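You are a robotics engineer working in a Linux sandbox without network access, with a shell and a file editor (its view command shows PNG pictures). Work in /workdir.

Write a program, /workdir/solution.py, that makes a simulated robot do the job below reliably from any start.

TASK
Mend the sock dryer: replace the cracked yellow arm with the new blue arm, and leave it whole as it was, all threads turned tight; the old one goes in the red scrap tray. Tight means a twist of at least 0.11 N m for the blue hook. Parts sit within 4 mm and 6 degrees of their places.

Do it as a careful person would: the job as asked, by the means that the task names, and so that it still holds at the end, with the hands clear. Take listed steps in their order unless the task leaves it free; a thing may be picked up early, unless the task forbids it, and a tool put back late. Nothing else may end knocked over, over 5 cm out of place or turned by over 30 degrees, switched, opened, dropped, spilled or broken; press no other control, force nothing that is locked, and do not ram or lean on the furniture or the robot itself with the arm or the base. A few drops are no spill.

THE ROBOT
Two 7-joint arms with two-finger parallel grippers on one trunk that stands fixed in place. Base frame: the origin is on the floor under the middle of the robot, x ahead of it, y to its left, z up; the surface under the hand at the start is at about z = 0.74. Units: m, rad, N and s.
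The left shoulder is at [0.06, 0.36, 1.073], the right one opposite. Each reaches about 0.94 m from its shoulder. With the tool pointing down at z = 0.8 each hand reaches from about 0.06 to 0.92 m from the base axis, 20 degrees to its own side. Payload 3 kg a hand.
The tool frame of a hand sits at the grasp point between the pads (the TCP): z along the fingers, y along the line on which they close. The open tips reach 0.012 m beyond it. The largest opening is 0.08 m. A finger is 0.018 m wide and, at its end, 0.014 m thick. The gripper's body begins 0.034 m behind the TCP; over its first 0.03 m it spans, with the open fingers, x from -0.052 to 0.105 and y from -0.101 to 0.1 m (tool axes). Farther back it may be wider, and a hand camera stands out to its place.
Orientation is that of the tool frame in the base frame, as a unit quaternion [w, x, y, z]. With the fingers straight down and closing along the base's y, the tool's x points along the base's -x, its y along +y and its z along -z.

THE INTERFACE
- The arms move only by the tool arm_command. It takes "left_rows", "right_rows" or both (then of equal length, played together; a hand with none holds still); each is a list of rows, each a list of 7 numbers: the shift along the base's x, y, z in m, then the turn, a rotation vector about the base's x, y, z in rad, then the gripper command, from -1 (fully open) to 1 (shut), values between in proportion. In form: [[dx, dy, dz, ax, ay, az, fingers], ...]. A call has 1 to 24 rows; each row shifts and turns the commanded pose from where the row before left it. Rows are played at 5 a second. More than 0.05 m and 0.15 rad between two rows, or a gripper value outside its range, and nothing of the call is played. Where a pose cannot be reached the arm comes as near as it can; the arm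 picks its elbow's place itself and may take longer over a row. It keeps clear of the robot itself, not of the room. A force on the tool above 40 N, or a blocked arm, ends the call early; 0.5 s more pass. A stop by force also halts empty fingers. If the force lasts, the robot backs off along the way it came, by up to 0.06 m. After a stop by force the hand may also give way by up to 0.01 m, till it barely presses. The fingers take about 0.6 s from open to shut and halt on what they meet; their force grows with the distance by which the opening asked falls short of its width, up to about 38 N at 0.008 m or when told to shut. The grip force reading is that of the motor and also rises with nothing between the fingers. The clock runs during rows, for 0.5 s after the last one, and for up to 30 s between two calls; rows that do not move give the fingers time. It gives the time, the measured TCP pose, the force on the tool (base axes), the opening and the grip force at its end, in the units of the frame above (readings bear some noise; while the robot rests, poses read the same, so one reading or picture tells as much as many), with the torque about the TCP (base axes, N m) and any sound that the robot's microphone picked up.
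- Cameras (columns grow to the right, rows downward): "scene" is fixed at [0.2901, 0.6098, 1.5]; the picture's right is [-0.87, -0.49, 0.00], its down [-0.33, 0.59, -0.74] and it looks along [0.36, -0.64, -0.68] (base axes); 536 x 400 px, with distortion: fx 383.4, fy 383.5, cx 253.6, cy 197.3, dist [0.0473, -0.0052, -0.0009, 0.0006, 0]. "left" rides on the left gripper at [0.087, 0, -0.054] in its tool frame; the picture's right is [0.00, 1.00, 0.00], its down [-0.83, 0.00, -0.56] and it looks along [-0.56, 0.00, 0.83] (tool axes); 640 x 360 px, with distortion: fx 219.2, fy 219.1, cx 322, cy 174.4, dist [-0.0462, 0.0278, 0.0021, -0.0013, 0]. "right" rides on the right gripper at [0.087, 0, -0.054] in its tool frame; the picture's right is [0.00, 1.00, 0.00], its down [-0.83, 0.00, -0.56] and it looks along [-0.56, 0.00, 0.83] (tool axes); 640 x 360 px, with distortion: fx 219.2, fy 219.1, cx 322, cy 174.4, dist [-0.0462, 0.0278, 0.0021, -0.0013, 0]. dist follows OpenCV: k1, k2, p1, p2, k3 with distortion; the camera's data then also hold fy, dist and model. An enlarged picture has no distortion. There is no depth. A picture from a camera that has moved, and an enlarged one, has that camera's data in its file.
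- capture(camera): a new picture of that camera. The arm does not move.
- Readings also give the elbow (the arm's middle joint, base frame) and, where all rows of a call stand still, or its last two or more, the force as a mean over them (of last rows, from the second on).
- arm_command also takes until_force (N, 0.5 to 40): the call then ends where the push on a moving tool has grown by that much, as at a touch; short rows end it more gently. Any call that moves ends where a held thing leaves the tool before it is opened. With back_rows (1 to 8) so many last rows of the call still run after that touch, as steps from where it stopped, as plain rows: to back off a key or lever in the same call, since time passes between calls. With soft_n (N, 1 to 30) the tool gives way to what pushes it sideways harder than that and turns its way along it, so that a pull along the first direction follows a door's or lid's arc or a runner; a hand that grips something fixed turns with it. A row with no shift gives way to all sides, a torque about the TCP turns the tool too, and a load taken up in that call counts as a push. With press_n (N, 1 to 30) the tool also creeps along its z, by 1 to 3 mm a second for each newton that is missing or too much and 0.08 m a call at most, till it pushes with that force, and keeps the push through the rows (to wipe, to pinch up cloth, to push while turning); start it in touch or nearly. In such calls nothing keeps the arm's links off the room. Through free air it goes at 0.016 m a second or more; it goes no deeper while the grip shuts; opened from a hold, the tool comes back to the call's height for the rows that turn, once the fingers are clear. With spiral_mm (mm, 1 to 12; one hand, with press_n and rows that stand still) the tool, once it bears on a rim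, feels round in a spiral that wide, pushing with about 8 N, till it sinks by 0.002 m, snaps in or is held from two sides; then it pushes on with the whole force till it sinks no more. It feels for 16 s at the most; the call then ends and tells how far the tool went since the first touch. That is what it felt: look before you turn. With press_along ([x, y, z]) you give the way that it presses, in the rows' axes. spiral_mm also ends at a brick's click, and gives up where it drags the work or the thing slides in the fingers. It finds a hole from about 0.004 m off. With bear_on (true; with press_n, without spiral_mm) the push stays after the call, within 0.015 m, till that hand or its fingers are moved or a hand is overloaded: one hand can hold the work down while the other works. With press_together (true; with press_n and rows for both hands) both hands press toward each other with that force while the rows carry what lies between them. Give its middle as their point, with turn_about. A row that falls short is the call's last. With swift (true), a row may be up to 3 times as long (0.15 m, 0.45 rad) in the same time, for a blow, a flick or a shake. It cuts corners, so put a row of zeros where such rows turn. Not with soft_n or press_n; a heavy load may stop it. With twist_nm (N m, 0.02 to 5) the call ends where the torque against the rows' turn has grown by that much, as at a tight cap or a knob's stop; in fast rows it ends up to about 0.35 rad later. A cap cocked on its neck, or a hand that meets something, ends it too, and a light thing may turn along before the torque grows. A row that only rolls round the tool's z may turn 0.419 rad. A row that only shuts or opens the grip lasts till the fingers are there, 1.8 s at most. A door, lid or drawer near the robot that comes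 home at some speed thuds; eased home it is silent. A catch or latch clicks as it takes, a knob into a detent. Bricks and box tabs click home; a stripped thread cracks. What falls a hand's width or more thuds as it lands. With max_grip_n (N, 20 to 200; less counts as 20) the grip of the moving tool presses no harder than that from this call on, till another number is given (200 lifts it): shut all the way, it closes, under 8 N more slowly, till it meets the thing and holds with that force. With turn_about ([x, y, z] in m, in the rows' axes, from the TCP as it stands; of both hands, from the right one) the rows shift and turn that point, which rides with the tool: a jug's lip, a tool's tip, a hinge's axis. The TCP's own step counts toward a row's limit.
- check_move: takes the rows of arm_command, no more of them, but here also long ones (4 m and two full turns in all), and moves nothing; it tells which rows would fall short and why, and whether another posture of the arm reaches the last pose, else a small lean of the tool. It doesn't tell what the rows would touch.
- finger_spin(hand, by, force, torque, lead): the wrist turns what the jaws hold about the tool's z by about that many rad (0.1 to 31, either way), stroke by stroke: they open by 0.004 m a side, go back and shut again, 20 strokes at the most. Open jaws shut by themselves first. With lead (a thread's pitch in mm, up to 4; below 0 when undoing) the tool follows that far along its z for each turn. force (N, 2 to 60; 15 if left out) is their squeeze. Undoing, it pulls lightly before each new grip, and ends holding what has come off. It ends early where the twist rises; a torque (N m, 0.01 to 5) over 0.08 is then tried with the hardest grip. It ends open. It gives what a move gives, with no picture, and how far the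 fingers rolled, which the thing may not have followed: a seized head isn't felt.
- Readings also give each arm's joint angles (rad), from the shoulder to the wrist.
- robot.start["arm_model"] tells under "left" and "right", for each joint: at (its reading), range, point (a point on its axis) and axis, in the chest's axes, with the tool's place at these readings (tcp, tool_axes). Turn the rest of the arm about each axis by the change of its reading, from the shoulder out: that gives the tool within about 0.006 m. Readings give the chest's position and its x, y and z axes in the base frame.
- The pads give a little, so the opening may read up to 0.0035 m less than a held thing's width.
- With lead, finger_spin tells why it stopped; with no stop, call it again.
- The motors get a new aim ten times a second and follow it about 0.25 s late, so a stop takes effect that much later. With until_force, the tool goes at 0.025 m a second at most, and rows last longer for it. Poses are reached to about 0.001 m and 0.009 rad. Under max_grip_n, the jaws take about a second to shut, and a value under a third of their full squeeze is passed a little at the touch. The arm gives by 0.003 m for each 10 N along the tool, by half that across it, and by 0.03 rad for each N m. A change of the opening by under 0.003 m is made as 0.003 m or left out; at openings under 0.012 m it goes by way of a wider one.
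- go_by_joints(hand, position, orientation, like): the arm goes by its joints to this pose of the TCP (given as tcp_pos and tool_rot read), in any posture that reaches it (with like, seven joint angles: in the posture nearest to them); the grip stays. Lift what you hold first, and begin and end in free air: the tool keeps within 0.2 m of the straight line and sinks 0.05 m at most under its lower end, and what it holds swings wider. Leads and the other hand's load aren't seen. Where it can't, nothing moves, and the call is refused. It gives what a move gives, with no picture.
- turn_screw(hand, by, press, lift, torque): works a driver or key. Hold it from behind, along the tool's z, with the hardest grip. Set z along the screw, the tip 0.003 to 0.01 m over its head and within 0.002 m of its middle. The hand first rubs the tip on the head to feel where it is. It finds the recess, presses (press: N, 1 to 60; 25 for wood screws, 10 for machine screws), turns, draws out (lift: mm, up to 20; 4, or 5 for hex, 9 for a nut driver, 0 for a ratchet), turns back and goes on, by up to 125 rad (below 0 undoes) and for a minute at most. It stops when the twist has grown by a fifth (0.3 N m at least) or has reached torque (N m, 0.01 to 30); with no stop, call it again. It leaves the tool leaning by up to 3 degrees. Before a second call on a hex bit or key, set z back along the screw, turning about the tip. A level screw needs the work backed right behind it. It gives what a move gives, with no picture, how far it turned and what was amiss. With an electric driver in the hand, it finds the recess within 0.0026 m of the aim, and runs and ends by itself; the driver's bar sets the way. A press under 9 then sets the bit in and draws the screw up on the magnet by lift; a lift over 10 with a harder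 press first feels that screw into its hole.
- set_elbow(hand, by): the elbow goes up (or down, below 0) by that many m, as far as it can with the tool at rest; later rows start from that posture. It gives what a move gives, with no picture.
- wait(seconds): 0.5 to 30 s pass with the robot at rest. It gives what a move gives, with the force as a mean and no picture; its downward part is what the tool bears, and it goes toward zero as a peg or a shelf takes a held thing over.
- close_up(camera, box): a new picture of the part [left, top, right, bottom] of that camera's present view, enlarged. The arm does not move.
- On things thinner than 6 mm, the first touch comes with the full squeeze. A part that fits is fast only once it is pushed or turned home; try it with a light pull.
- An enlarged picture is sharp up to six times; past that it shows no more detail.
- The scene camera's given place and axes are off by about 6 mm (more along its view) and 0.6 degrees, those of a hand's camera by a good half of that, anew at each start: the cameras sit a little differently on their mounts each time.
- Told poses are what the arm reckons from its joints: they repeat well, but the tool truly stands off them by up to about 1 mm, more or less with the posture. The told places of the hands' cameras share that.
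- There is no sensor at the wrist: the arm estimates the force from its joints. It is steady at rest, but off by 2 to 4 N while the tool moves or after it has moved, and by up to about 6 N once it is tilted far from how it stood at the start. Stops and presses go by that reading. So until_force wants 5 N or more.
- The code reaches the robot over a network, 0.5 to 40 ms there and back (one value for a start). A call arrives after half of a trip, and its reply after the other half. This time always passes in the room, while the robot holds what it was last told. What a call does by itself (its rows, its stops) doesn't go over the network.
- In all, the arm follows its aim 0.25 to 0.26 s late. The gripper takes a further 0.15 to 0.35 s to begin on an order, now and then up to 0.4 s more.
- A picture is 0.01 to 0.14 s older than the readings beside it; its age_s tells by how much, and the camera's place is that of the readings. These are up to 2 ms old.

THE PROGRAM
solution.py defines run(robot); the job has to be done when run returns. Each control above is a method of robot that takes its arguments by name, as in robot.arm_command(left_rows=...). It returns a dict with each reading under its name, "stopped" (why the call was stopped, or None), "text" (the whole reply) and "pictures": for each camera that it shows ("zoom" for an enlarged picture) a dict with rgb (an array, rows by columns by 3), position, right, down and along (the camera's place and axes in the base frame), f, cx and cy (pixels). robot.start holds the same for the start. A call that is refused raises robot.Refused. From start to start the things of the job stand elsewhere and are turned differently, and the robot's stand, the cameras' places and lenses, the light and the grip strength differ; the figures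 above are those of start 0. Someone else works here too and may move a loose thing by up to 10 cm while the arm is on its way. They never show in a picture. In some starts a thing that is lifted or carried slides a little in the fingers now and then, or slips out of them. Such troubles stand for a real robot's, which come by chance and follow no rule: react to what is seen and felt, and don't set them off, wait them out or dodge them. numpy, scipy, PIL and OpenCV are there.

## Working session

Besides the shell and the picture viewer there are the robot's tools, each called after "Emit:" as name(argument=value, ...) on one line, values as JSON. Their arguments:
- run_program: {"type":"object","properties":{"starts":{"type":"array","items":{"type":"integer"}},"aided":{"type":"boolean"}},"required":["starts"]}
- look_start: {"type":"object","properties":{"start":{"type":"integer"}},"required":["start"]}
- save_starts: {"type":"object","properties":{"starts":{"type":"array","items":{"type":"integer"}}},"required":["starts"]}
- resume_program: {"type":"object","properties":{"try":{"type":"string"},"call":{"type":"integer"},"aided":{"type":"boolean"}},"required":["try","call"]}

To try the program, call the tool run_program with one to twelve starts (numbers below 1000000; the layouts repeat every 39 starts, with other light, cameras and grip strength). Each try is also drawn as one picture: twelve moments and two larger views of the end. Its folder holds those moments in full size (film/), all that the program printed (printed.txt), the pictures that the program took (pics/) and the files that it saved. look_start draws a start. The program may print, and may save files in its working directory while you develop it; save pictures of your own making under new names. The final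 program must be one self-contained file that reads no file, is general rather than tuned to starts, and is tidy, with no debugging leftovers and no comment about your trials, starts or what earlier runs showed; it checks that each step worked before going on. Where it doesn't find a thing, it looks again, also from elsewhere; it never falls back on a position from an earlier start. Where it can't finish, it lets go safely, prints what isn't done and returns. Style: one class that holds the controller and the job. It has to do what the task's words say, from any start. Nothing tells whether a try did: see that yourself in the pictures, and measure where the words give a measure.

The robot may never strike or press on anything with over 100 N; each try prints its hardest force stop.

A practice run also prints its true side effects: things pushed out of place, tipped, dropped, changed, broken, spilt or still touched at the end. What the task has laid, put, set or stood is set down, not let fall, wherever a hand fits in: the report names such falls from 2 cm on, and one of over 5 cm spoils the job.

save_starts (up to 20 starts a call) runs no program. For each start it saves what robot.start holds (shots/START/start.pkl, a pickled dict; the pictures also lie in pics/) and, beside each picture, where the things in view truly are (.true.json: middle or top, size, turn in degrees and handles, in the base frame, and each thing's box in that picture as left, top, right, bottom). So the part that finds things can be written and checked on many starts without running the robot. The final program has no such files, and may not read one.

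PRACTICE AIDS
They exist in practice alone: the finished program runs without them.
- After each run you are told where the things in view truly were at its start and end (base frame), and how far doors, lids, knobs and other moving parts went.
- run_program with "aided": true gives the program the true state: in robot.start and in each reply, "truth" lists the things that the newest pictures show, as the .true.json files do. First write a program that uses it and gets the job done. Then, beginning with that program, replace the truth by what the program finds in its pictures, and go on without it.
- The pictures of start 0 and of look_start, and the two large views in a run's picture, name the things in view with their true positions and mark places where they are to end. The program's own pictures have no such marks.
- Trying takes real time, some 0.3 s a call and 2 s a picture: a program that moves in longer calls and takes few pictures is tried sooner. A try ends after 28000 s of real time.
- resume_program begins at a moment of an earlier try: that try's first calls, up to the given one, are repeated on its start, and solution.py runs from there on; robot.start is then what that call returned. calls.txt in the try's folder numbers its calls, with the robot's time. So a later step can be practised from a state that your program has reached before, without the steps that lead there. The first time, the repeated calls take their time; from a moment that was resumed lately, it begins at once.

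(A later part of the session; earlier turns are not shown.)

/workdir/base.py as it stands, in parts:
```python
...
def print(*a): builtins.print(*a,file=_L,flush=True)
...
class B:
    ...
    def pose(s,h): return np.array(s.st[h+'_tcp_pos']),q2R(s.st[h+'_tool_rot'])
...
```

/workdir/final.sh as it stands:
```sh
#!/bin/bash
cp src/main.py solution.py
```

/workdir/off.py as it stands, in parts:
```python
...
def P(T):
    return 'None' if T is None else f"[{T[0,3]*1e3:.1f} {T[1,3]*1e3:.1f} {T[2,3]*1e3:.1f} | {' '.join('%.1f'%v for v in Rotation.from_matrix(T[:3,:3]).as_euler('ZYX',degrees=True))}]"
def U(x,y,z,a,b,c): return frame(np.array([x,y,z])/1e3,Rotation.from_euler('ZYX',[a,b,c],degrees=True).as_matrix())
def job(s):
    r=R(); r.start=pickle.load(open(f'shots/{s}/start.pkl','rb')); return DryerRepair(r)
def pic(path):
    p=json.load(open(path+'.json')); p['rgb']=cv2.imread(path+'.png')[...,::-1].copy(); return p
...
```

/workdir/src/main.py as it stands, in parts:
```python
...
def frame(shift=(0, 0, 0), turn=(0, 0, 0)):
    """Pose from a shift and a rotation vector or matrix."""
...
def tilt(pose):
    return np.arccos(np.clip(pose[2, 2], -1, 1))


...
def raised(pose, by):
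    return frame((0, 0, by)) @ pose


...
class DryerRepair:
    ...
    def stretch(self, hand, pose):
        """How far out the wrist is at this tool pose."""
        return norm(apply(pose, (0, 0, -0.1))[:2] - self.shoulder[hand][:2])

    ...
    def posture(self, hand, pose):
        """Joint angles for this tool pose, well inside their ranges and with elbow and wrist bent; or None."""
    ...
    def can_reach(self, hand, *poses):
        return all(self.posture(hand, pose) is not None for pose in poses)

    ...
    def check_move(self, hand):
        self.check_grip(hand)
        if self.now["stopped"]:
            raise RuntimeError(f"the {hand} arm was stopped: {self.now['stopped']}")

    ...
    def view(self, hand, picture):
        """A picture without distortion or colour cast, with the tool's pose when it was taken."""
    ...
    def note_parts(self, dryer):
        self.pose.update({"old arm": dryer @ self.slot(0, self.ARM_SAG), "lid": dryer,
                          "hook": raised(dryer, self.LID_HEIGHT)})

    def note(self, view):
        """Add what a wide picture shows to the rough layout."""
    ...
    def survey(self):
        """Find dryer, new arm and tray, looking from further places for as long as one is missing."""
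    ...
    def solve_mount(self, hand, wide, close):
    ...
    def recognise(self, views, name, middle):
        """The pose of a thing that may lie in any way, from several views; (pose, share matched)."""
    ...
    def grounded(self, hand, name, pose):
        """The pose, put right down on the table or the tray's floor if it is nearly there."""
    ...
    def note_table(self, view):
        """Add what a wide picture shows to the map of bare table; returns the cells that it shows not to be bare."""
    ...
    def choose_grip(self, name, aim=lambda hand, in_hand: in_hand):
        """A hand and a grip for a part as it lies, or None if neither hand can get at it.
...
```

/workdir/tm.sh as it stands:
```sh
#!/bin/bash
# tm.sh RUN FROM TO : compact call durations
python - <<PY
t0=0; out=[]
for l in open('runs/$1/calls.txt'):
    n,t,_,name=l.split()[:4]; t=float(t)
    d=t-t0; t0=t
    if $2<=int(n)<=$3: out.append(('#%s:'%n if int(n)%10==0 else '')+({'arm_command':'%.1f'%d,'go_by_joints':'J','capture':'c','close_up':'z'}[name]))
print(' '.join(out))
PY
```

```bash
cd /workdir; ./tm.sh 080_start173 28 125
```

```text
c 1.9 #30:z z 1.7 J 0.8 z 1.0 0.7 0.8 0.7 #40:0.8 0.7 2.6 1.3 1.4 2.8 1.5 1.6 0.9 c #50:J z z 1.6 J 0.8 z 1.0 0.8 0.7 #60:2.6 1.5 1.6 1.7 1.0 1.1 1.9 2.8 0.8 1.8 #70:1.5 5.2 0.9 1.0 1.9 2.6 0.7 2.2 1.5 5.2 #80:0.9 1.0 3.0 2.5 0.8 2.3 1.6 5.1 1.0 0.9 #90:2.4 2.5 0.8 1.9 1.6 5.1 1.0 0.9 2.4 2.5 #100:0.8 1.9 1.6 5.2 0.9 1.0 1.9 2.6 0.7 1.8 #110:1.5 5.1 1.0 1.0 2.5 2.6 0.8 1.8 1.5 5.2 #120:0.9 1.0 2.4 2.5 0.8 1.9
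```

View /workdir/runs/080_start173/film.png

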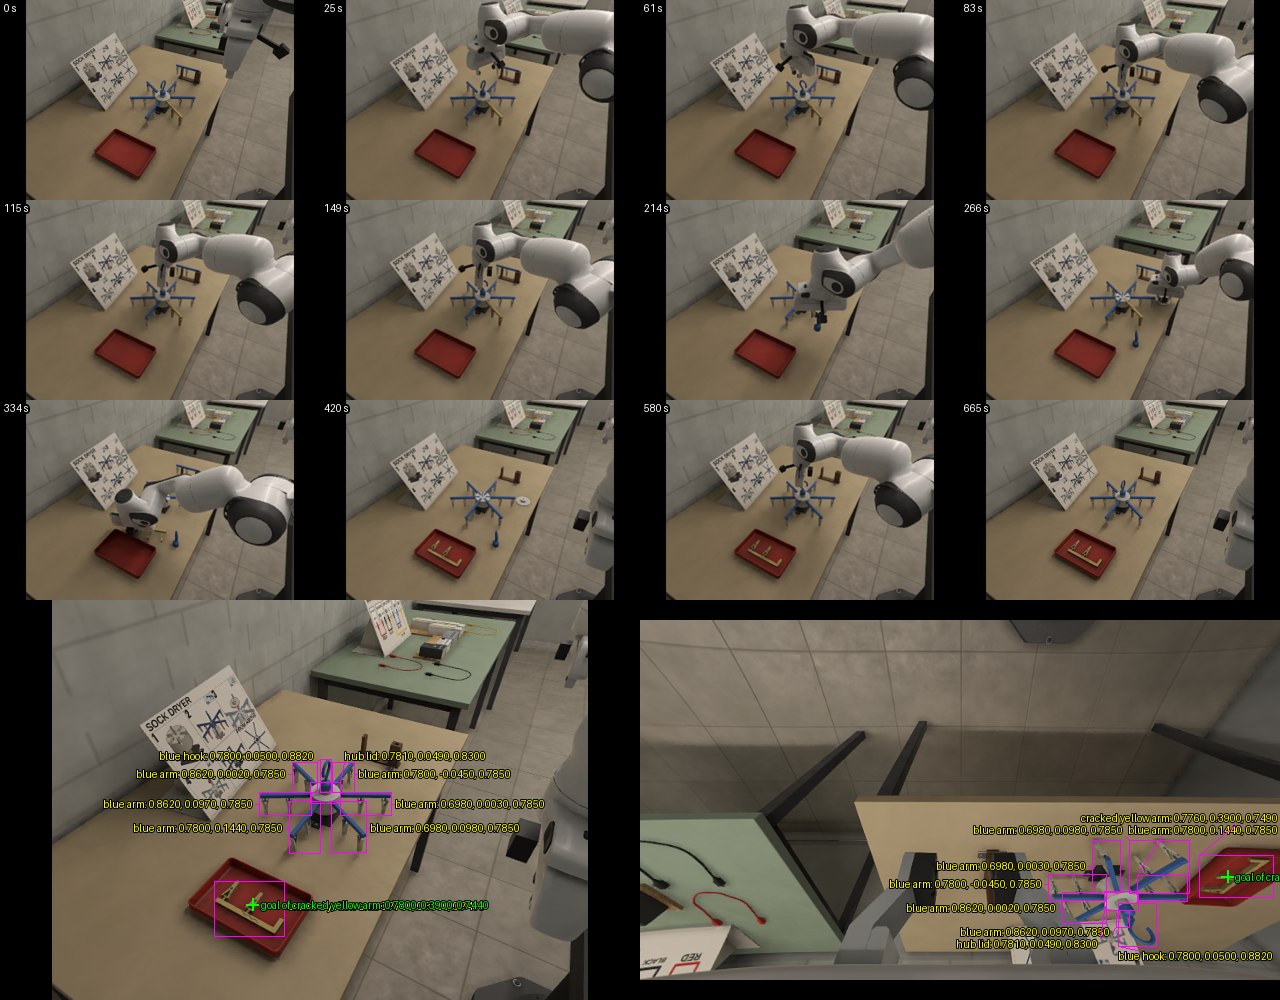

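Emit:
run_program(starts=[176,177,178,179,180,181,182,183,184,185,186,187])

```text
start 176: the program ran to its end; ended at 643 s after 417 calls; force stops 0; side effects: none; picture: runs/081_start176/film.png
truly, at the start (base frame, m): blue arm middle [0.68, -0.145, 0.785], turned -90.0 degrees; blue arm middle [0.762, -0.097, 0.785], turned -30.0 degrees; blue arm middle [0.762, -0.003, 0.785], turned 30.0 degrees; blue arm middle [0.68, 0.045, 0.785], turned 90.0 degrees; blue arm middle [0.673, -0.38, 0.797], turned 0.0 degrees; blue arm middle [0.598, -0.097, 0.785], turned -150.0 degrees; hub lid middle [0.68, -0.05, 0.83], turned -90.0 degrees; blue hook middle [0.68, -0.05, 0.882], turned -90.0 degrees; cracked yellow arm middle [0.598, -0.003, 0.785], turned 150.0 degrees; scrap tray top [0.68, 0.29, 0.744], turned -90.0 degrees; red scrap tray middle [0.68, 0.29, 0.755], turned -90.0 degrees
truly, at the end (base frame, m): blue arm middle [0.68, -0.145, 0.785], turned -90.0 degrees; blue arm middle [0.762, -0.097, 0.785], turned -30.0 degrees; blue arm middle [0.762, -0.003, 0.785], turned 30.0 degrees; blue arm middle [0.68, 0.045, 0.785], turned 90.0 degrees; blue arm middle [0.598, -0.003, 0.785], turned 150.0 degrees; blue arm middle [0.598, -0.097, 0.785], turned -150.0 degrees; hub lid middle [0.68, -0.051, 0.83], turned -93.0 degrees; blue hook middle [0.68, -0.05, 0.882], turned -90.0 degrees; cracked yellow arm middle [0.674, 0.255, 0.749], turned 178.0 degrees; scrap tray top [0.68, 0.29, 0.744], turned -90.0 degrees
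Trouble: the hook slipped out of the right hand.
The hook bore a twist of 0.10 N m.
The hook bore a twist of 0.37 N m.
The arm is replaced and the old one is in the tray. The hook is tight, 0.0 degrees askew.
The dryer is mended.

start 177: the program ran to its end; ended at 566 s after 371 calls; force stops 0; side effects: none; picture: runs/081_start177/film.png
truly, at the start (base frame, m): blue arm middle [0.68, -0.145, 0.785], turned -90.0 degrees; blue arm middle [0.762, -0.097, 0.785], turned -30.0 degrees; blue arm middle [0.762, -0.003, 0.785], turned 30.0 degrees; blue arm middle [0.68, 0.045, 0.785], turned 90.0 degrees; blue arm middle [0.673, -0.38, 0.797], turned 0.0 degrees; blue arm middle [0.598, -0.097, 0.785], turned -150.0 degrees; hub lid middle [0.68, -0.05, 0.83], turned -90.0 degrees; blue hook middle [0.68, -0.05, 0.882], turned -90.0 degrees; cracked yellow arm middle [0.598, -0.003, 0.785], turned 150.0 degrees; scrap tray top [0.68, 0.29, 0.744], turned -90.0 degrees; red scrap tray middle [0.68, 0.29, 0.755], turned -90.0 degrees
truly, at the end (base frame, m): blue arm middle [0.68, -0.144, 0.784], turned -90.0 degrees; blue arm middle [0.762, -0.097, 0.784], turned -30.0 degrees; blue arm middle [0.762, -0.003, 0.784], turned 30.0 degrees; blue arm middle [0.68, 0.044, 0.784], turned 90.0 degrees; blue arm middle [0.598, -0.003, 0.785], turned 150.0 degrees; blue arm middle [0.598, -0.097, 0.784], turned -150.0 degrees; hub lid middle [0.681, -0.05, 0.83], turned -90.0 degrees; blue hook middle [0.517, -0.276, 0.75], turned -43.0 degrees; cracked yellow arm middle [0.673, 0.256, 0.749], turned 177.0 degrees; scrap tray top [0.68, 0.29, 0.744], turned -90.0 degrees
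Trouble: the hook slipped out of the right hand.
Trouble: the fingers missed the hook.
Trouble: the left hand cannot reach [ 0.518 -0.244  0.99 ].
Trouble: the fingers missed the hook.
Trouble: the fingers missed the hook.
Trouble: the left hand cannot reach [ 0.518 -0.245  0.99 ].
Trouble: the left hand cannot reach [ 0.519 -0.246  0.99 ].
Trouble: the left hand cannot reach [ 0.518 -0.246  0.99 ].
Giving up: too much went wrong with the hook. Not done: screw the hook tight.
Trouble in taking the left hand clear: the left hand cannot reach [ 0.519 -0.246  0.99 ].

start 178: the program ran to its end; ended at 618 s after 392 calls; force stops 0; side effects: none; picture: runs/081_start178/film.png
truly, at the start (base frame, m): blue arm middle [0.68, -0.145, 0.785], turned -90.0 degrees; blue arm middle [0.762, -0.097, 0.785], turned -30.0 degrees; blue arm middle [0.762, -0.003, 0.785], turned 30.0 degrees; blue arm middle [0.68, 0.044, 0.785], turned 90.0 degrees; blue arm middle [0.673, -0.38, 0.797], turned 0.0 degrees; blue arm middle [0.598, -0.097, 0.785], turned -150.0 degrees; hub lid middle [0.68, -0.05, 0.83], turned -90.0 degrees; blue hook middle [0.68, -0.05, 0.882], turned -90.0 degrees; cracked yellow arm middle [0.598, -0.003, 0.785], turned 150.0 degrees; scrap tray top [0.68, 0.29, 0.744], turned -90.0 degrees
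truly, at the end (base frame, m): blue arm middle [0.68, -0.145, 0.785], turned -90.0 degrees; blue arm middle [0.762, -0.097, 0.785], turned -30.0 degrees; blue arm middle [0.762, -0.003, 0.785], turned 30.0 degrees; blue arm middle [0.68, 0.044, 0.785], turned 90.0 degrees; blue arm middle [0.598, -0.003, 0.785], turned 150.0 degrees; blue arm middle [0.598, -0.097, 0.785], turned -150.0 degrees; hub lid middle [0.681, -0.051, 0.83], turned -91.0 degrees; blue hook middle [0.68, -0.05, 0.882], turned -86.0 degrees; cracked yellow arm middle [0.674, 0.255, 0.749], turned 178.0 degrees; scrap tray top [0.68, 0.29, 0.744], turned -90.0 degrees
The hook bore a twist of 0.30 N m.
The arm is replaced and the old one is in the tray. The hook is tight, 3.4 degrees askew.
The dryer is mended.

start 179: the program ran to its end; ended at 592 s after 395 calls; force stops 0; side effects: none; picture: runs/081_start179/film.png
truly, at the start (base frame, m): blue arm middle [0.73, -0.245, 0.785], turned -90.0 degrees; blue arm middle [0.812, -0.197, 0.785], turned -30.0 degrees; blue arm middle [0.812, -0.103, 0.785], turned 30.0 degrees; blue arm middle [0.73, -0.055, 0.785], turned 90.0 degrees; blue arm middle [0.723, -0.48, 0.797], turned 0.0 degrees; blue arm middle [0.648, -0.197, 0.785], turned -150.0 degrees; hub lid middle [0.73, -0.15, 0.83], turned -90.0 degrees; blue hook middle [0.73, -0.15, 0.882], turned -90.0 degrees; cracked yellow arm middle [0.648, -0.103, 0.785], turned 150.0 degrees; scrap tray top [0.73, 0.19, 0.744], turned -90.0 degrees; red scrap tray middle [0.73, 0.19, 0.755], turned -90.0 degrees
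truly, at the end (base frame, m): blue arm middle [0.73, -0.245, 0.785], turned -90.0 degrees; blue arm middle [0.812, -0.197, 0.785], turned -30.0 degrees; blue arm middle [0.812, -0.103, 0.785], turned 30.0 degrees; blue arm middle [0.73, -0.055, 0.785], turned 90.0 degrees; blue arm middle [0.648, -0.103, 0.785], turned 150.0 degrees; blue arm middle [0.648, -0.197, 0.785], turned -150.0 degrees; hub lid middle [0.731, -0.15, 0.83], turned -87.0 degrees; blue hook middle [0.73, -0.15, 0.882], turned -91.0 degrees; cracked yellow arm middle [0.723, 0.155, 0.749], turned 179.0 degrees; scrap tray top [0.73, 0.19, 0.744], turned -90.0 degrees
The hook bore a twist of 0.53 N m.
The arm is replaced and the old one is in the tray. The hook is tight, 1.2 degrees askew.
The dryer is mended.

start 180: the program ran to its end; ended at 583 s after 378 calls; force stops 0; side effects: none; picture: runs/081_start180/film.png
truly, at the start (base frame, m): blue arm middle [0.68, -0.145, 0.785], turned -90.0 degrees; blue arm middle [0.762, -0.097, 0.785], turned -30.0 degrees; blue arm middle [0.762, -0.003, 0.785], turned 30.0 degrees; blue arm middle [0.68, 0.044, 0.785], turned 90.0 degrees; blue arm middle [0.673, -0.38, 0.797], turned 0.0 degrees; blue arm middle [0.598, -0.097, 0.785], turned -150.0 degrees; hub lid middle [0.68, -0.05, 0.83], turned -90.0 degrees; blue hook middle [0.68, -0.05, 0.882], turned -90.0 degrees; cracked yellow arm middle [0.598, -0.003, 0.785], turned 150.0 degrees; scrap tray top [0.68, 0.29, 0.744], turned -90.0 degrees
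truly, at the end (base frame, m): blue arm middle [0.68, -0.145, 0.785], turned -90.0 degrees; blue arm middle [0.762, -0.097, 0.785], turned -30.0 degrees; blue arm middle [0.762, -0.003, 0.785], turned 30.0 degrees; blue arm middle [0.68, 0.044, 0.785], turned 90.0 degrees; blue arm middle [0.598, -0.003, 0.785], turned 150.0 degrees; blue arm middle [0.598, -0.097, 0.785], turned -150.0 degrees; hub lid middle [0.68, -0.051, 0.83], turned -91.0 degrees; blue hook middle [0.68, -0.05, 0.882], turned -94.0 degrees; cracked yellow arm middle [0.672, 0.255, 0.749], turned 178.0 degrees; scrap tray top [0.68, 0.29, 0.744], turned -90.0 degrees
The hook bore a twist of 0.38 N m.
The arm is replaced and the old one is in the tray. The hook is tight, 3.5 degrees askew.
The dryer is mended.

start 181: the program ran to its end; ended at 609 s after 394 calls; force stops 0; side effects: none; picture: runs/081_start181/film.png
truly, at the start (base frame, m): blue arm middle [0.68, -0.145, 0.785], turned -90.0 degrees; blue arm middle [0.762, -0.097, 0.785], turned -30.0 degrees; blue arm middle [0.762, -0.003, 0.785], turned 30.0 degrees; blue arm middle [0.68, 0.044, 0.785], turned 90.0 degrees; blue arm middle [0.673, -0.38, 0.797], turned 0.0 degrees; blue arm middle [0.598, -0.097, 0.785], turned -150.0 degrees; hub lid middle [0.68, -0.05, 0.83], turned -90.0 degrees; blue hook middle [0.68, -0.05, 0.882], turned -90.0 degrees; cracked yellow arm middle [0.598, -0.003, 0.785], turned 150.0 degrees; scrap tray top [0.68, 0.29, 0.744], turned -90.0 degrees; red scrap tray middle [0.68, 0.29, 0.755], turned -90.0 degrees
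truly, at the end (base frame, m): blue arm middle [0.68, -0.145, 0.785], turned -90.0 degrees; blue arm middle [0.762, -0.097, 0.785], turned -30.0 degrees; blue arm middle [0.762, -0.003, 0.785], turned 30.0 degrees; blue arm middle [0.68, 0.044, 0.785], turned 90.0 degrees; blue arm middle [0.598, -0.002, 0.785], turned 150.0 degrees; blue arm middle [0.598, -0.097, 0.785], turned -150.0 degrees; hub lid middle [0.68, -0.051, 0.83], turned -90.0 degrees; blue hook middle [0.68, -0.05, 0.882], turned -91.0 degrees; cracked yellow arm middle [0.675, 0.254, 0.749], turned 178.0 degrees; scrap tray top [0.68, 0.29, 0.744], turned -90.0 degrees
The hook bore a twist of 0.53 N m.
The arm is replaced and the old one is in the tray. The hook is tight, 0.5 degrees askew.
The dryer is mended.

start 182: the program ran to its end; ended at 598 s after 388 calls; force stops 0; side effects: none; picture: runs/081_start182/film.png
truly, at the start (base frame, m): blue arm middle [0.68, -0.145, 0.785], turned -90.0 degrees; blue arm middle [0.762, -0.097, 0.785], turned -30.0 degrees; blue arm middle [0.762, -0.003, 0.785], turned 30.0 degrees; blue arm middle [0.68, 0.044, 0.785], turned 90.0 degrees; blue arm middle [0.673, -0.38, 0.797], turned 0.0 degrees; blue arm middle [0.598, -0.097, 0.785], turned -150.0 degrees; hub lid middle [0.68, -0.05, 0.83], turned -90.0 degrees; blue hook middle [0.68, -0.05, 0.882], turned -90.0 degrees; cracked yellow arm middle [0.598, -0.003, 0.785], turned 150.0 degrees; scrap tray top [0.68, 0.29, 0.744], turned -90.0 degrees; red scrap tray middle [0.68, 0.29, 0.755], turned -90.0 degrees
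truly, at the end (base frame, m): blue arm middle [0.68, -0.145, 0.785], turned -90.0 degrees; blue arm middle [0.762, -0.097, 0.785], turned -30.0 degrees; blue arm middle [0.762, -0.003, 0.785], turned 30.0 degrees; blue arm middle [0.68, 0.044, 0.785], turned 90.0 degrees; blue arm middle [0.598, -0.002, 0.785], turned 150.0 degrees; blue arm middle [0.598, -0.097, 0.785], turned -150.0 degrees; hub lid middle [0.681, -0.051, 0.83], turned -90.0 degrees; blue hook middle [0.68, -0.05, 0.882], turned -88.0 degrees; cracked yellow arm middle [0.676, 0.256, 0.749], turned 176.0 degrees; scrap tray top [0.68, 0.289, 0.744], turned -90.0 degrees
The hook bore a twist of 0.32 N m.
The arm is replaced and the old one is in the tray. The hook is tight, 2.0 degrees askew.
The dryer is mended.

start 183: the program ran to its end; ended at 588 s after 372 calls; force stops 0; side effects: none; picture: runs/081_start183/film.png
truly, at the start (base frame, m): blue arm middle [0.68, -0.245, 0.785], turned -90.0 degrees; blue arm middle [0.762, -0.197, 0.785], turned -30.0 degrees; blue arm middle [0.762, -0.103, 0.785], turned 30.0 degrees; blue arm middle [0.68, -0.055, 0.785], turned 90.0 degrees; blue arm middle [0.673, -0.48, 0.797], turned 0.0 degrees; blue arm middle [0.598, -0.197, 0.785], turned -150.0 degrees; hub lid middle [0.68, -0.15, 0.83], turned -90.0 degrees; blue hook middle [0.68, -0.15, 0.882], turned -90.0 degrees; cracked yellow arm middle [0.598, -0.103, 0.785], turned 150.0 degrees; scrap tray top [0.68, 0.19, 0.744], turned -90.0 degrees
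truly, at the end (base frame, m): blue arm middle [0.68, -0.245, 0.785], turned -90.0 degrees; blue arm middle [0.762, -0.197, 0.785], turned -30.0 degrees; blue arm middle [0.762, -0.102, 0.785], turned 30.0 degrees; blue arm middle [0.68, -0.055, 0.785], turned 90.0 degrees; blue arm middle [0.598, -0.103, 0.785], turned 150.0 degrees; blue arm middle [0.598, -0.197, 0.785], turned -150.0 degrees; hub lid middle [0.68, -0.151, 0.83], turned -88.0 degrees; blue hook middle [0.68, -0.15, 0.882], turned -89.0 degrees; cracked yellow arm middle [0.678, 0.155, 0.749], turned 178.0 degrees; scrap tray top [0.68, 0.19, 0.744], turned -90.0 degrees
The hook bore a twist of 0.56 N m.
The arm is replaced and the old one is in the tray. The hook is tight, 1.5 degrees askew.
The dryer is mended.

start 184: the program ran to its end; ended at 602 s after 379 calls; force stops 0; side effects: none; picture: runs/081_start184/film.png
truly, at the start (base frame, m): blue arm middle [0.68, -0.045, 0.785], turned -90.0 degrees; blue arm middle [0.762, 0.003, 0.785], turned -30.0 degrees; blue arm middle [0.762, 0.097, 0.785], turned 30.0 degrees; blue arm middle [0.68, 0.144, 0.785], turned 90.0 degrees; blue arm middle [0.673, -0.28, 0.797], turned 0.0 degrees; blue arm middle [0.598, 0.003, 0.785], turned -150.0 degrees; hub lid middle [0.68, 0.05, 0.83], turned -90.0 degrees; blue hook middle [0.68, 0.05, 0.882], turned -90.0 degrees; cracked yellow arm middle [0.598, 0.097, 0.785], turned 150.0 degrees; scrap tray top [0.68, 0.39, 0.744], turned -90.0 degrees
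truly, at the end (base frame, m): blue arm middle [0.68, -0.045, 0.785], turned -90.0 degrees; blue arm middle [0.762, 0.003, 0.785], turned -30.0 degrees; blue arm middle [0.762, 0.097, 0.785], turned 30.0 degrees; blue arm middle [0.68, 0.144, 0.785], turned 90.0 degrees; blue arm middle [0.598, 0.098, 0.785], turned 150.0 degrees; blue arm middle [0.598, 0.003, 0.785], turned -150.0 degrees; hub lid middle [0.681, 0.049, 0.83], turned -91.0 degrees; blue hook middle [0.68, 0.05, 0.882], turned -99.0 degrees; cracked yellow arm middle [0.671, 0.358, 0.749], turned 175.0 degrees; scrap tray top [0.68, 0.39, 0.744], turned -90.0 degrees
The hook bore a twist of 0.72 N m.
The arm is replaced and the old one is in the tray. The hook is tight, 9.7 degrees askew.
Not done: have the hook face as it did.

start 185: the program ran to its end; ended at 591 s after 384 calls; force stops 0; side effects: none; picture: runs/081_start185/film.png
truly, at the start (base frame, m): blue arm middle [0.68, -0.145, 0.785], turned -90.0 degrees; blue arm middle [0.762, -0.097, 0.785], turned -30.0 degrees; blue arm middle [0.762, -0.003, 0.785], turned 30.0 degrees; blue arm middle [0.68, 0.044, 0.785], turned 90.0 degrees; blue arm middle [0.673, -0.38, 0.797], turned 0.0 degrees; blue arm middle [0.598, -0.097, 0.785], turned -150.0 degrees; hub lid middle [0.68, -0.05, 0.83], turned -90.0 degrees; blue hook middle [0.68, -0.05, 0.882], turned -90.0 degrees; cracked yellow arm middle [0.598, -0.003, 0.785], turned 150.0 degrees; scrap tray top [0.68, 0.29, 0.744], turned -90.0 degrees
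truly, at the end (base frame, m): blue arm middle [0.68, -0.145, 0.785], turned -90.0 degrees; blue arm middle [0.762, -0.097, 0.785], turned -30.0 degrees; blue arm middle [0.762, -0.003, 0.785], turned 30.0 degrees; blue arm middle [0.68, 0.044, 0.785], turned 90.0 degrees; blue arm middle [0.598, -0.003, 0.785], turned 150.0 degrees; blue arm middle [0.598, -0.098, 0.785], turned -150.0 degrees; hub lid middle [0.68, -0.051, 0.83], turned -91.0 degrees; blue hook middle [0.68, -0.05, 0.882], turned -92.0 degrees; cracked yellow arm middle [0.675, 0.255, 0.749], turned 179.0 degrees; scrap tray top [0.68, 0.29, 0.744], turned -90.0 degrees
The hook bore a twist of 0.48 N m.
The arm is replaced and the old one is in the tray. The hook is tight, 1.8 degrees askew.
The dryer is mended.

start 186: the program ran to its end; ended at 592 s after 387 calls; force stops 0; side effects: none; picture: runs/081_start186/film.png
truly, at the start (base frame, m): blue arm middle [0.68, -0.145, 0.785], turned -90.0 degrees; blue arm middle [0.762, -0.097, 0.785], turned -30.0 degrees; blue arm middle [0.762, -0.003, 0.785], turned 30.0 degrees; blue arm middle [0.68, 0.044, 0.785], turned 90.0 degrees; blue arm middle [0.673, -0.38, 0.797], turned 0.0 degrees; blue arm middle [0.598, -0.097, 0.785], turned -150.0 degrees; hub lid middle [0.68, -0.05, 0.83], turned -90.0 degrees; blue hook middle [0.68, -0.05, 0.882], turned -90.0 degrees; cracked yellow arm middle [0.598, -0.003, 0.785], turned 150.0 degrees; scrap tray top [0.68, 0.29, 0.744], turned -90.0 degrees; red scrap tray middle [0.68, 0.29, 0.755], turned -90.0 degrees
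truly, at the end (base frame, m): blue arm middle [0.68, -0.145, 0.785], turned -90.0 degrees; blue arm middle [0.762, -0.097, 0.785], turned -30.0 degrees; blue arm middle [0.762, -0.003, 0.785], turned 30.0 degrees; blue arm middle [0.68, 0.044, 0.785], turned 90.0 degrees; blue arm middle [0.598, -0.002, 0.785], turned 150.0 degrees; blue arm middle [0.598, -0.098, 0.785], turned -150.0 degrees; hub lid middle [0.68, -0.05, 0.83], turned -91.0 degrees; blue hook middle [0.68, -0.05, 0.882], turned -89.0 degrees; cracked yellow arm middle [0.672, 0.254, 0.749], turned 178.0 degrees; scrap tray top [0.68, 0.29, 0.744], turned -90.0 degrees
The hook bore a twist of 0.44 N m.
The arm is replaced and the old one is in the tray. The hook is tight, 1.0 degrees askew.
The dryer is mended.

start 187: the program ran to its end; ended at 588 s after 366 calls; force stops 0; side effects: none; picture: runs/081_start187/film.png
truly, at the start (base frame, m): blue arm middle [0.68, -0.045, 0.785], turned -90.0 degrees; blue arm middle [0.762, 0.003, 0.785], turned -30.0 degrees; blue arm middle [0.762, 0.097, 0.785], turned 30.0 degrees; blue arm middle [0.68, 0.144, 0.785], turned 90.0 degrees; blue arm middle [0.673, -0.28, 0.797], turned 0.0 degrees; blue arm middle [0.598, 0.003, 0.785], turned -150.0 degrees; hub lid middle [0.68, 0.05, 0.83], turned -90.0 degrees; blue hook middle [0.68, 0.05, 0.882], turned -90.0 degrees; cracked yellow arm middle [0.598, 0.097, 0.785], turned 150.0 degrees; scrap tray top [0.68, 0.39, 0.744], turned -90.0 degrees
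truly, at the end (base frame, m): blue arm middle [0.68, -0.045, 0.785], turned -90.0 degrees; blue arm middle [0.762, 0.003, 0.785], turned -30.0 degrees; blue arm middle [0.762, 0.097, 0.785], turned 30.0 degrees; blue arm middle [0.68, 0.144, 0.785], turned 90.0 degrees; blue arm middle [0.598, 0.098, 0.785], turned 150.0 degrees; blue arm middle [0.598, 0.003, 0.785], turned -150.0 degrees; hub lid middle [0.68, 0.049, 0.83], turned -92.0 degrees; blue hook middle [0.68, 0.05, 0.882], turned -87.0 degrees; cracked yellow arm middle [0.67, 0.356, 0.749], turned 172.0 degrees; scrap tray top [0.68, 0.39, 0.744], turned -90.0 degrees
The hook bore a twist of 0.32 N m.
The arm is replaced and the old one is in the tray. The hook is tight, 3.4 degrees askew.
The dryer is mended.
```

```bash
cd /workdir; ./tm.sh 081_start177 255 371; ls runs/081_start177/pics | grep png | sed 's/.png//' | tail -32 | tr '\n' ' '
```

```text
c z 0.8 z 0.9 #260:0.9 0.7 0.7 0.7 0.8 3.4 1.1 1.5 1.6 1.5 #270:J J c z J c 2.3 z z 1.6 #280:J 1.8 z 0.7 0.8 2.5 1.5 1.5 3.4 2.8 #290:2.0 0.9 J c 2.4 c 2.4 c J 1.6 #300:J 1.9 z 1.0 1.0 0.9 0.8 0.7 0.9 1.1 #310:1.7 1.2 3.1 0.7 1.8 J 1.1 J c 2.3 #320:c 2.3 c 10.9 1.8 J 1.9 z 1.2 0.9 #330:0.7 0.9 0.7 0.9 1.5 1.7 1.1 1.9 J 1.2 #340:J c 2.4 c 2.3 c 11.3 1.1 J 1.9 #350:z 1.2 1.3 0.7 0.9 1.6 0.8 0.8 1.3 1.2 #360:1.0 2.8 0.7 0.7 0.7 0.8 0.7 0.7 0.8 0.7 #370:0.7 0.7
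227_left 230_right 234_zoom 250_zoom 252_zoom 259_zoom 269_right 270_zoom 272_right 277_zoom 291_zoom 292_left 293_zoom 295_zoom 310_right 311_zoom 314_right 316_zoom 317_zoom 321_zoom 333_right 335_right 337_right 343_zoom 360_right 362_right 364_right 369_zoom 384_right 386_right 388_right 394_zoom 
```

View /workdir/runs/081_start177/film.png

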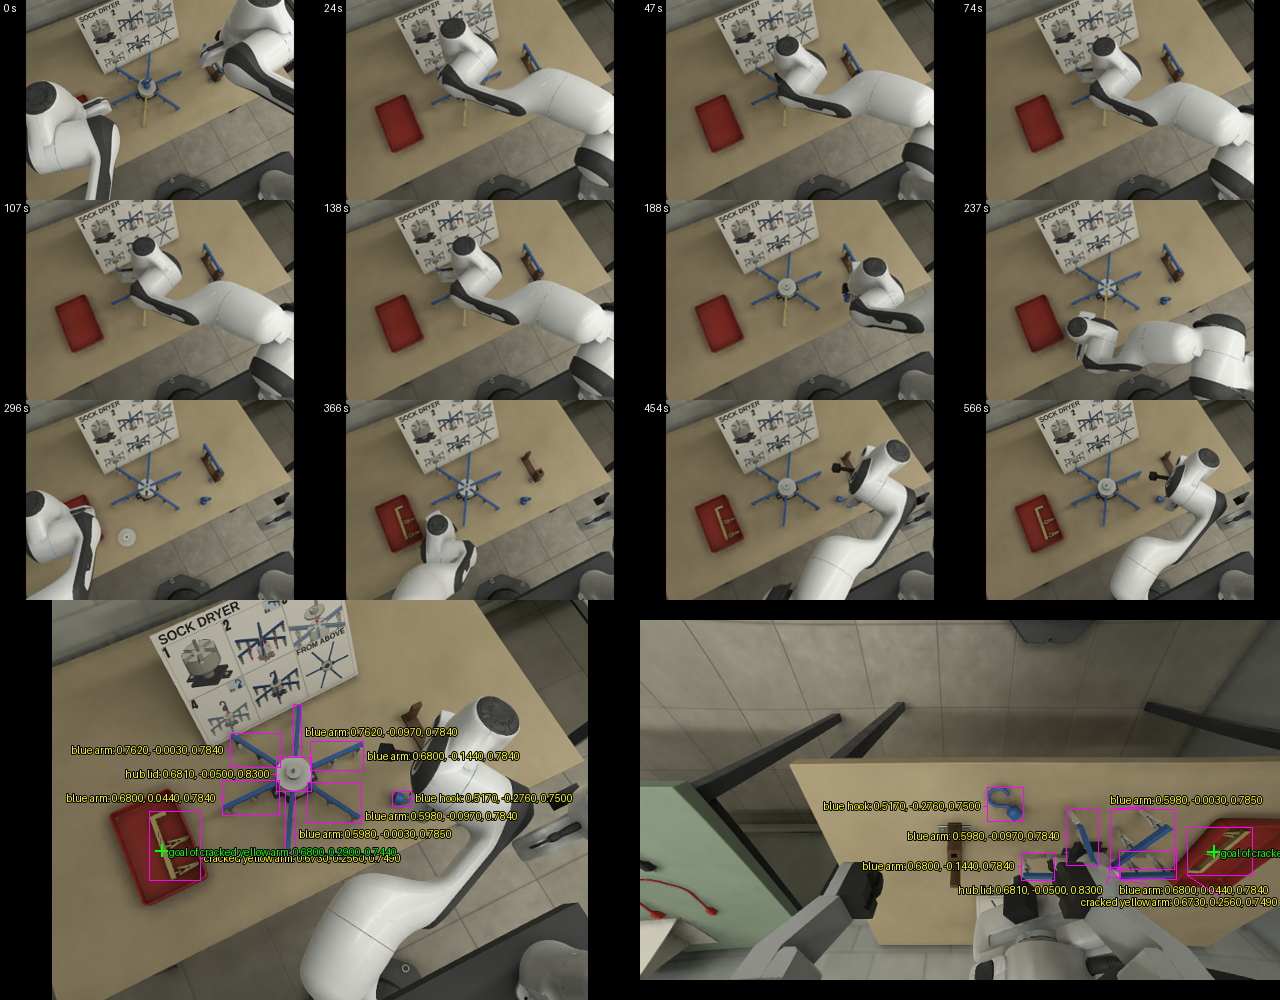

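Emit:
save_starts(starts=[177])

```text
shots/177: start.pkl, pics/000_scene.true.json, pics/000_right.true.json, pics/000_left.true.json
```

```bash
cd /workdir && cat > solution.py <<'E'
import numpy as np
def run(robot):
    s=robot.start
    for h in ('left','right'): print(h,s[h+'_tcp_pos'],s[h+'_tool_rot'],s[h+'_joint angles'],s[h+'_elbow'])
    for row in ([0,0,.15],[0,0,-.04],[0,.1,0.05],[.1,0,.05]):
        print(row, robot.check_move(left_rows=[row+[0,0,0,-1]])['text'][:400])
E
sed -n '/def other_grips/,/def choose_grip/p;/def meeting/,/def fetch(/p' src/main.py
```

```text
    def other_grips(self, name):
        """Grips for a part that has fallen: leaning ones, and those across its flat side; the best first.

        A lid that lies upside down is as wide as the jaws, so it is taken across a chord.
        """
        if name == "lid":
            chords = [(frame(turn=(0, 0, turn)) @ frame((-0.019, 0, 0.001), (0, lean, 0)), 0.077)
                      for lean in (0.6, 0) for turn in np.arange(32) * np.pi / 16]
            return chords + [(withdrawn(tool @ frame(turn=(0, lean, 0)), 0.003), width)
                             for lean in (-0.3, 0.3, -0.6, 0.6) for tool, width in self.top_grips(name)]
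        if name == "hook":
            sites = [((0, 0.009), 0, 0.03), ((0, 0.0593), 0, 0.05), ((0, 0.0593), np.pi / 4, 0.05)]
            sites += [((0.021 * np.cos(a), 0.0593 + 0.021 * np.sin(a)), a, 0.008) for a in np.arange(5) * np.pi / 4]
        else:
            sites = [((0.0795, -0.055), 0, 0.012), ((0.144, -0.055), 0, 0.012), ((0.006, -0.027), 0, 0.012),
                     ((0.045, -0.006), np.pi / 2, 0.012), ((0.11, -0.006), np.pi / 2, 0.012)]
        grips = []
        for lean in (0, -0.3, 0.3, -0.6, 0.6):
            for back in (0.0, 0.004, 0.007):
                for (x, z), slant, width in sites:
                    for across in (1, -1):
                        for along in (1, -1):
                            closing, way = along * np.array([np.cos(slant), 0, np.sin(slant)]), np.array([0, across, 0])
                            tool = frame((x, 0, z), np.c_[np.cross(closing, way), closing, way])
                            grips.append((withdrawn(tool @ frame(turn=(0, lean, 0)), back), width))
        return grips

    def second_grips(self, name, tool, width):
        """The grips from above that leave room for another hand, which holds the part with this grip."""
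        first = cKDTree(apply(tool, self.gripper(width + 0.014)))
        return [grip for grip in self.top_grips(name) if name != "lid"
                and first.query(apply(grip[0], self.gripper(grip[1] + self.PLAY)))[0].min() > 0.008]

    def choose_grip(self, name, aim=lambda hand, in_hand: in_hand):
    def meeting(self, giver, name, first, width, aim):
        """For a part held with this grip: a pose in the air and a grip for the other hand to take it with; or None."""
        taker, relief = self.other(giver), self.relief(giver)
        at = (min(self.dryer[giver][0, 3] - 0.14, 0.58), 0, self.table + 0.26)
        for grip in sorted(self.second_grips(name, first, width), key=lambda grip: aim(taker, inv(grip[0])) is None):
            a, b = first[:3, 2], grip[0][:3, 2]
            upright = Rotation.align_vectors([(0, 0, -1), (0, self.SIDE[taker], 0)], [a + b, a - b])[0].as_matrix()
            for yaw, lean in sorted(lattice((-0.9, 0.9), (-0.3, 0.3), step=0.3), key=norm):
                pose = frame(at, (0, 0, yaw)) @ frame(turn=(lean, 0, 0)) @ frame(turn=upright) @ frame(-grip[0][:3, 3])
                tools = {giver: pose @ first, taker: pose @ grip[0]}
                if all(self.fits(tool, 0.08, relief) and self.can_reach(hand, tool, withdrawn(tool, 0.12))
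                       for hand, tool in tools.items()):
                    return pose, grip
        return None

    def hand_over(self, giver, aim):
        """Pass a part that is held by its side to the other hand, which takes it by its top; False if it cannot."""
        taker, name = self.other(giver), self.held[giver][0]
        self.measure_grip(giver)
        meeting = self.meeting(giver, name, inv(self.held[giver][1]), self.width[giver], aim)
        if meeting is None:
            return False
        pose, grip = meeting
        self.travel(giver, self.holding(giver, pose))
        self.measure_grip(giver)
        self.travel(taker, withdrawn(self.everything()[name] @ grip[0], 0.12))
        self.measure_grip(giver, taker)
        self.pick_up(taker, name, grip)
        self.let_go(giver)
        self.move(giver, withdrawn(self.tool(giver), 0.07))
        return True

    def fetch(self, name, aim, user):
```

Emit:
resume_program(try="081_start177", call=355)

```text
start 177: the program ran to its end; ended at 551 s after 4 calls; force stops 0; side effects: none; picture: runs/083_start177/film.png
truly, at the start (base frame, m): blue arm middle [0.68, -0.145, 0.785], turned -90.0 degrees; blue arm middle [0.762, -0.097, 0.785], turned -30.0 degrees; blue arm middle [0.762, -0.003, 0.785], turned 30.0 degrees; blue arm middle [0.68, 0.045, 0.785], turned 90.0 degrees; blue arm middle [0.673, -0.38, 0.797], turned 0.0 degrees; blue arm middle [0.598, -0.097, 0.785], turned -150.0 degrees; hub lid middle [0.68, -0.05, 0.83], turned -90.0 degrees; blue hook middle [0.68, -0.05, 0.882], turned -90.0 degrees; cracked yellow arm middle [0.598, -0.003, 0.785], turned 150.0 degrees; scrap tray top [0.68, 0.29, 0.744], turned -90.0 degrees; red scrap tray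 middle [0.68, 0.29, 0.755], turned -90.0 degrees
truly, at the end (base frame, m): blue arm middle [0.68, -0.144, 0.784], turned -90.0 degrees; blue arm middle [0.762, -0.097, 0.784], turned -30.0 degrees; blue arm middle [0.762, -0.003, 0.784], turned 30.0 degrees; blue arm middle [0.68, 0.044, 0.784], turned 90.0 degrees; blue arm middle [0.598, -0.003, 0.785], turned 150.0 degrees; blue arm middle [0.598, -0.097, 0.784], turned -150.0 degrees; hub lid middle [0.681, -0.05, 0.83], turned -90.0 degrees; blue hook middle [0.517, -0.276, 0.75], turned -43.0 degrees; cracked yellow arm middle [0.673, 0.256, 0.749], turned 177.0 degrees; scrap tray top [0.68, 0.29, 0.744], turned -90.0 degrees; leaflet middle [0.958, -0.108, 0.873], turned -87.0 degrees
left [0.5364, -0.2574, 0.7885] [-0.072, 0.914, 0.395, 0.055] [0.941, 1.401, 0.024, 0.487, -0.168, 1.372, -1.339] [0.2501, 0.0961, 1.045]
right [0.331, -0.3601, 1.0688] [-0.001, 0.001, 1.0, 0.003] [0.126, -0.944, -0.117, 2.848, -0.096, 1.237, 0.091] [-0.1449, -0.3961, 1.3249]
[0, 0, 0.15] every row is in reach
[0, 0, -0.04] left hand would fall short: row 1 (row 1: the arm is stretched; short by 0.028 m and 0.0 rad; no clear posture reaches the last pose from here; it does with the tool turned by [-0.349, -0.367, -0.087] rad about the base axes)
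[0, 0.1, 0.05] every row is in reach
[0.1, 0, 0.05] left hand would fall short: row 1 (row 1: the arm is stretched; short by 0.111 m and 0.0 rad; no clear posture reaches the last pose from here)
```

```bash
cd /workdir && ./final.sh; cat > /tmp/o177.py <<'E'
from off import *
j=job(177); D='runs/081_start177/pics/'
for h in ('right','left'): j.note(j.view(h,j.robot.start['pictures'][h]))
fs=sorted(glob.glob(D+'*.png'))[3:15]; fs=[f[:-4] for f in fs]
for h,part in (('left',fs[:6]),('right',fs[6:])):
    ops=(0.08,0.055,0.035)
    wide=[dict(j.view(h,pic(n)),opening=o) for n,o in zip(part[0::2],ops)]
    close=[dict(j.view(h,pic(n)),opening=o) for n,o in zip(part[1::2],ops)]
    print(j.solve_mount(h,wide,close),P(j.dryer[h])); j.note_parts(j.dryer[h])
    for v in wide+[j.view(h,j.robot.start['pictures'][h])]: j.note_table(v)
j.survey()
j.pose['new arm']=j.pose['old arm']; j.pose['old arm']=U(750,256,749,177,0,90)
if __name__=='__main__':
  print(np.array(j.robot.start['arm_model']['left']['range']).T)
  T=frame([0.5364, -0.2574, 0.7885],Rotation.from_quat([0.914, 0.395, 0.055,-0.072]).as_matrix())
  print(P(T),j.posture('left',T),j.posture('left',raised(T,-.04)),j.stretch('left',T))
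  for ns in ((333,335,337),(360,362,364),(384,386,388)):
    views=[dict(j.view('right',pic(D+f'{n}_right')),opening=.08) for n in ns]
    p,s=j.recognise(views,'hook',np.array([.52,-.27,.76])); j.pose['hook']=j.grounded('right','hook',p)
    seat=frame((0,0,.023),(0,0,np.radians(-60)+.35))
    def aim(hand, in_hand):
        tool = j.dryer[hand] @ seat @ inv(in_hand)
        return tool if tilt(tool @ j.DOWN) < 0.35 and j.can_reach(hand, tool, raised(tool, 0.06)) else None
    h,g=j.choose_grip('hook',aim); t=j.pose['hook']@g[0]
    print(P(p),round(s,2),h,g[1],P(t),j.posture(h,t),j.stretch(h,t))
E
./py /tmp/o177.py
```

```text
True [680.8 -51.0 819.4 | 150.1 0.0 0.0]
True [680.3 -50.3 820.9 | 150.0 -0.0 0.0]
[[-2.8623 -1.7279 -2.8623  0.1047 -2.8623 -0.576  -3.6477]
 [ 2.8623  1.7279  2.8623  3.0369  2.8623  3.1241  2.0769]]
[536.4 -257.4 788.5 | 46.3 -9.1 -174.9] None None 0.7910169539184139
[546.2 -245.6 757.0 | 136.3 -0.4 -99.6] 0.67 left 0.03 [539.7 -252.5 759.8 | 46.2 -9.6 -179.6] [ 0.9395  1.2435  0.      0.8718 -0.1862  1.069  -1.302 ] 0.7809666153861696
[546.5 -245.6 756.3 | 136.3 -0.3 -99.5] 0.83 left 0.03 [539.9 -252.5 759.8 | 46.3 -9.5 -179.7] [ 0.9389  1.2425  0.      0.874  -0.1852  1.066  -1.3013] 0.7809795643523441
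[546.6 -245.4 756.3 | 136.1 -0.4 -99.6] 0.82 left 0.03 [540.0 -252.3 759.8 | 46.1 -9.6 -179.6] [ 0.9392  1.2439  0.      0.871  -0.1879  1.0697 -1.3036] 0.781000550812417
```

```bash
cd /workdir && cat > solution.py <<'E'
import numpy as np
def run(robot):
    s=robot.start
    for h in ('left',): print(h,s[h+'_tcp_pos'],s[h+'_tool_rot'],s[h+'_joint angles'],s[h+'_elbow'])
    d=(np.array([.519,-.246,.99])-s['left_tcp_pos']).tolist()
    for row in (d,[0,.1,0.02]):
        print(robot.check_move(left_rows=[row+[0,0,0,-1]])['text'][:400])
    r=robot.go_by_joints(hand='left',position=[.33,.36,1.07],orientation=[0,0,1,0])
    print(r['left_tcp_pos'],r['stopped'])
E
```

```text
(no output)
```

Emit:
resume_program(try="081_start177", call=368)

```text
start 177: the program ran to its end; ended at 571 s after 3 calls; force stops 0; side effects: none; picture: runs/084_start177/film.png
truly, at the start (base frame, m): blue arm middle [0.68, -0.145, 0.785], turned -90.0 degrees; blue arm middle [0.762, -0.097, 0.785], turned -30.0 degrees; blue arm middle [0.762, -0.003, 0.785], turned 30.0 degrees; blue arm middle [0.68, 0.045, 0.785], turned 90.0 degrees; blue arm middle [0.673, -0.38, 0.797], turned 0.0 degrees; blue arm middle [0.598, -0.097, 0.785], turned -150.0 degrees; hub lid middle [0.68, -0.05, 0.83], turned -90.0 degrees; blue hook middle [0.68, -0.05, 0.882], turned -90.0 degrees; cracked yellow arm middle [0.598, -0.003, 0.785], turned 150.0 degrees; scrap tray top [0.68, 0.29, 0.744], turned -90.0 degrees; red scrap tray middle [0.68, 0.29, 0.755], turned -90.0 degrees
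truly, at the end (base frame, m): blue arm middle [0.68, -0.144, 0.784], turned -90.0 degrees; blue arm middle [0.762, -0.097, 0.784], turned -30.0 degrees; blue arm middle [0.762, -0.003, 0.784], turned 30.0 degrees; blue arm middle [0.68, 0.044, 0.784], turned 90.0 degrees; blue arm middle [0.598, -0.003, 0.785], turned 150.0 degrees; blue arm middle [0.598, -0.097, 0.784], turned -150.0 degrees; hub lid middle [0.681, -0.05, 0.83], turned -90.0 degrees; blue hook middle [0.517, -0.276, 0.75], turned -43.0 degrees; cracked yellow arm middle [0.673, 0.256, 0.749], turned 177.0 degrees; scrap tray top [0.68, 0.29, 0.744], turned -90.0 degrees
left [0.4907, -0.2062, 1.1803] [-0.064, 0.915, 0.394, 0.059] [0.895, 0.86, 0.241, 0.468, -0.333, 1.93, -1.367] [0.2271, 0.1201, 1.219]
every row is in reach
every row is in reach
[0.33, 0.3602, 1.07] None
```

```bash
cd /workdir && ./final.sh; cat hk.py; ./tm.sh 081_start184 270 379
```

```text
import re,glob,sys
for f in sorted(sum((glob.glob(f'runs/{a}_start*/log.txt') for a in sys.argv[1:]),[])):
    t=open(f).read()
    if '> start_thread' not in t: continue
    i=t.index('> start_thread'); pre=t[t.rindex('> let_down',0,i):i]
    m=re.findall(r'tcp \[(\S+) (\S+) (\S+) \| (\S+) (\S+) .*?F\[(.*?)\]',pre)[-1]
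    m2=re.search(r'tcp \[(\S+) (\S+) (\S+) \| (\S+) .*?F\[(.*?)\]',t[i:])
    h0=re.findall(r'grip change.*now \[.*?\| (\S+)',t[:i])[-1]
    post=t[i:]; post=post[:post.index('is_fitted')] if 'is_fitted' in post else post
    e=re.findall(r'examine\(\) = \(\[.*?\| (\S+)',post); tr=re.findall(r'TRUTH blue hook \[.*?\] (\S+)',post)
    w=lambda v:round(float(v)%180-180,1)
    print(f[5:17],'hook0',w(h0),'hand0',w(m[3]),'pitch',m[4],'stops',pre.count('STOP'),'spiral' if 'sank' in pre else '','Fz',m[5].split()[-1],'sink %.1f'%(float(m[2])-float(m2[3])),'end',[w(v) for v in e[-1:]],tr[-1:],re.findall(r'twist of (\S+)',open(f.replace('log','printed')).read())[:1])
#270:0.7 0.8 0.7 2.5 1.4 1.5 3.4 5.1 0.7 z #280:0.8 z 0.8 0.8 2.1 1.1 1.6 3.7 1.0 0.9 #290:2.3 2.6 0.7 2.1 1.6 5.1 2.0 2.5 0.7 2.0 #300:1.5 5.1 2.0 2.5 0.9 1.9 1.6 5.1 2.3 2.7 #310:0.8 1.9 1.5 8.3 2.9 2.5 0.8 1.7 1.5 5.9 #320:2.5 2.5 0.8 1.9 1.5 5.2 2.1 2.7 0.7 2.0 #330:1.5 1.7 5.4 3.5 2.4 2.5 0.7 1.8 1.5 4.5 #340:0.8 0.9 0.7 1.0 0.7 0.9 0.8 0.9 0.7 1.0 #350:0.7 0.9 0.8 0.9 0.8 2.2 0.8 0.9 0.7 1.0 #360:0.7 0.8 0.7 0.7 0.7 1.6 0.7 0.8 0.7 0.7 #370:1.6 0.7 J J c 1.7 z z z J
```

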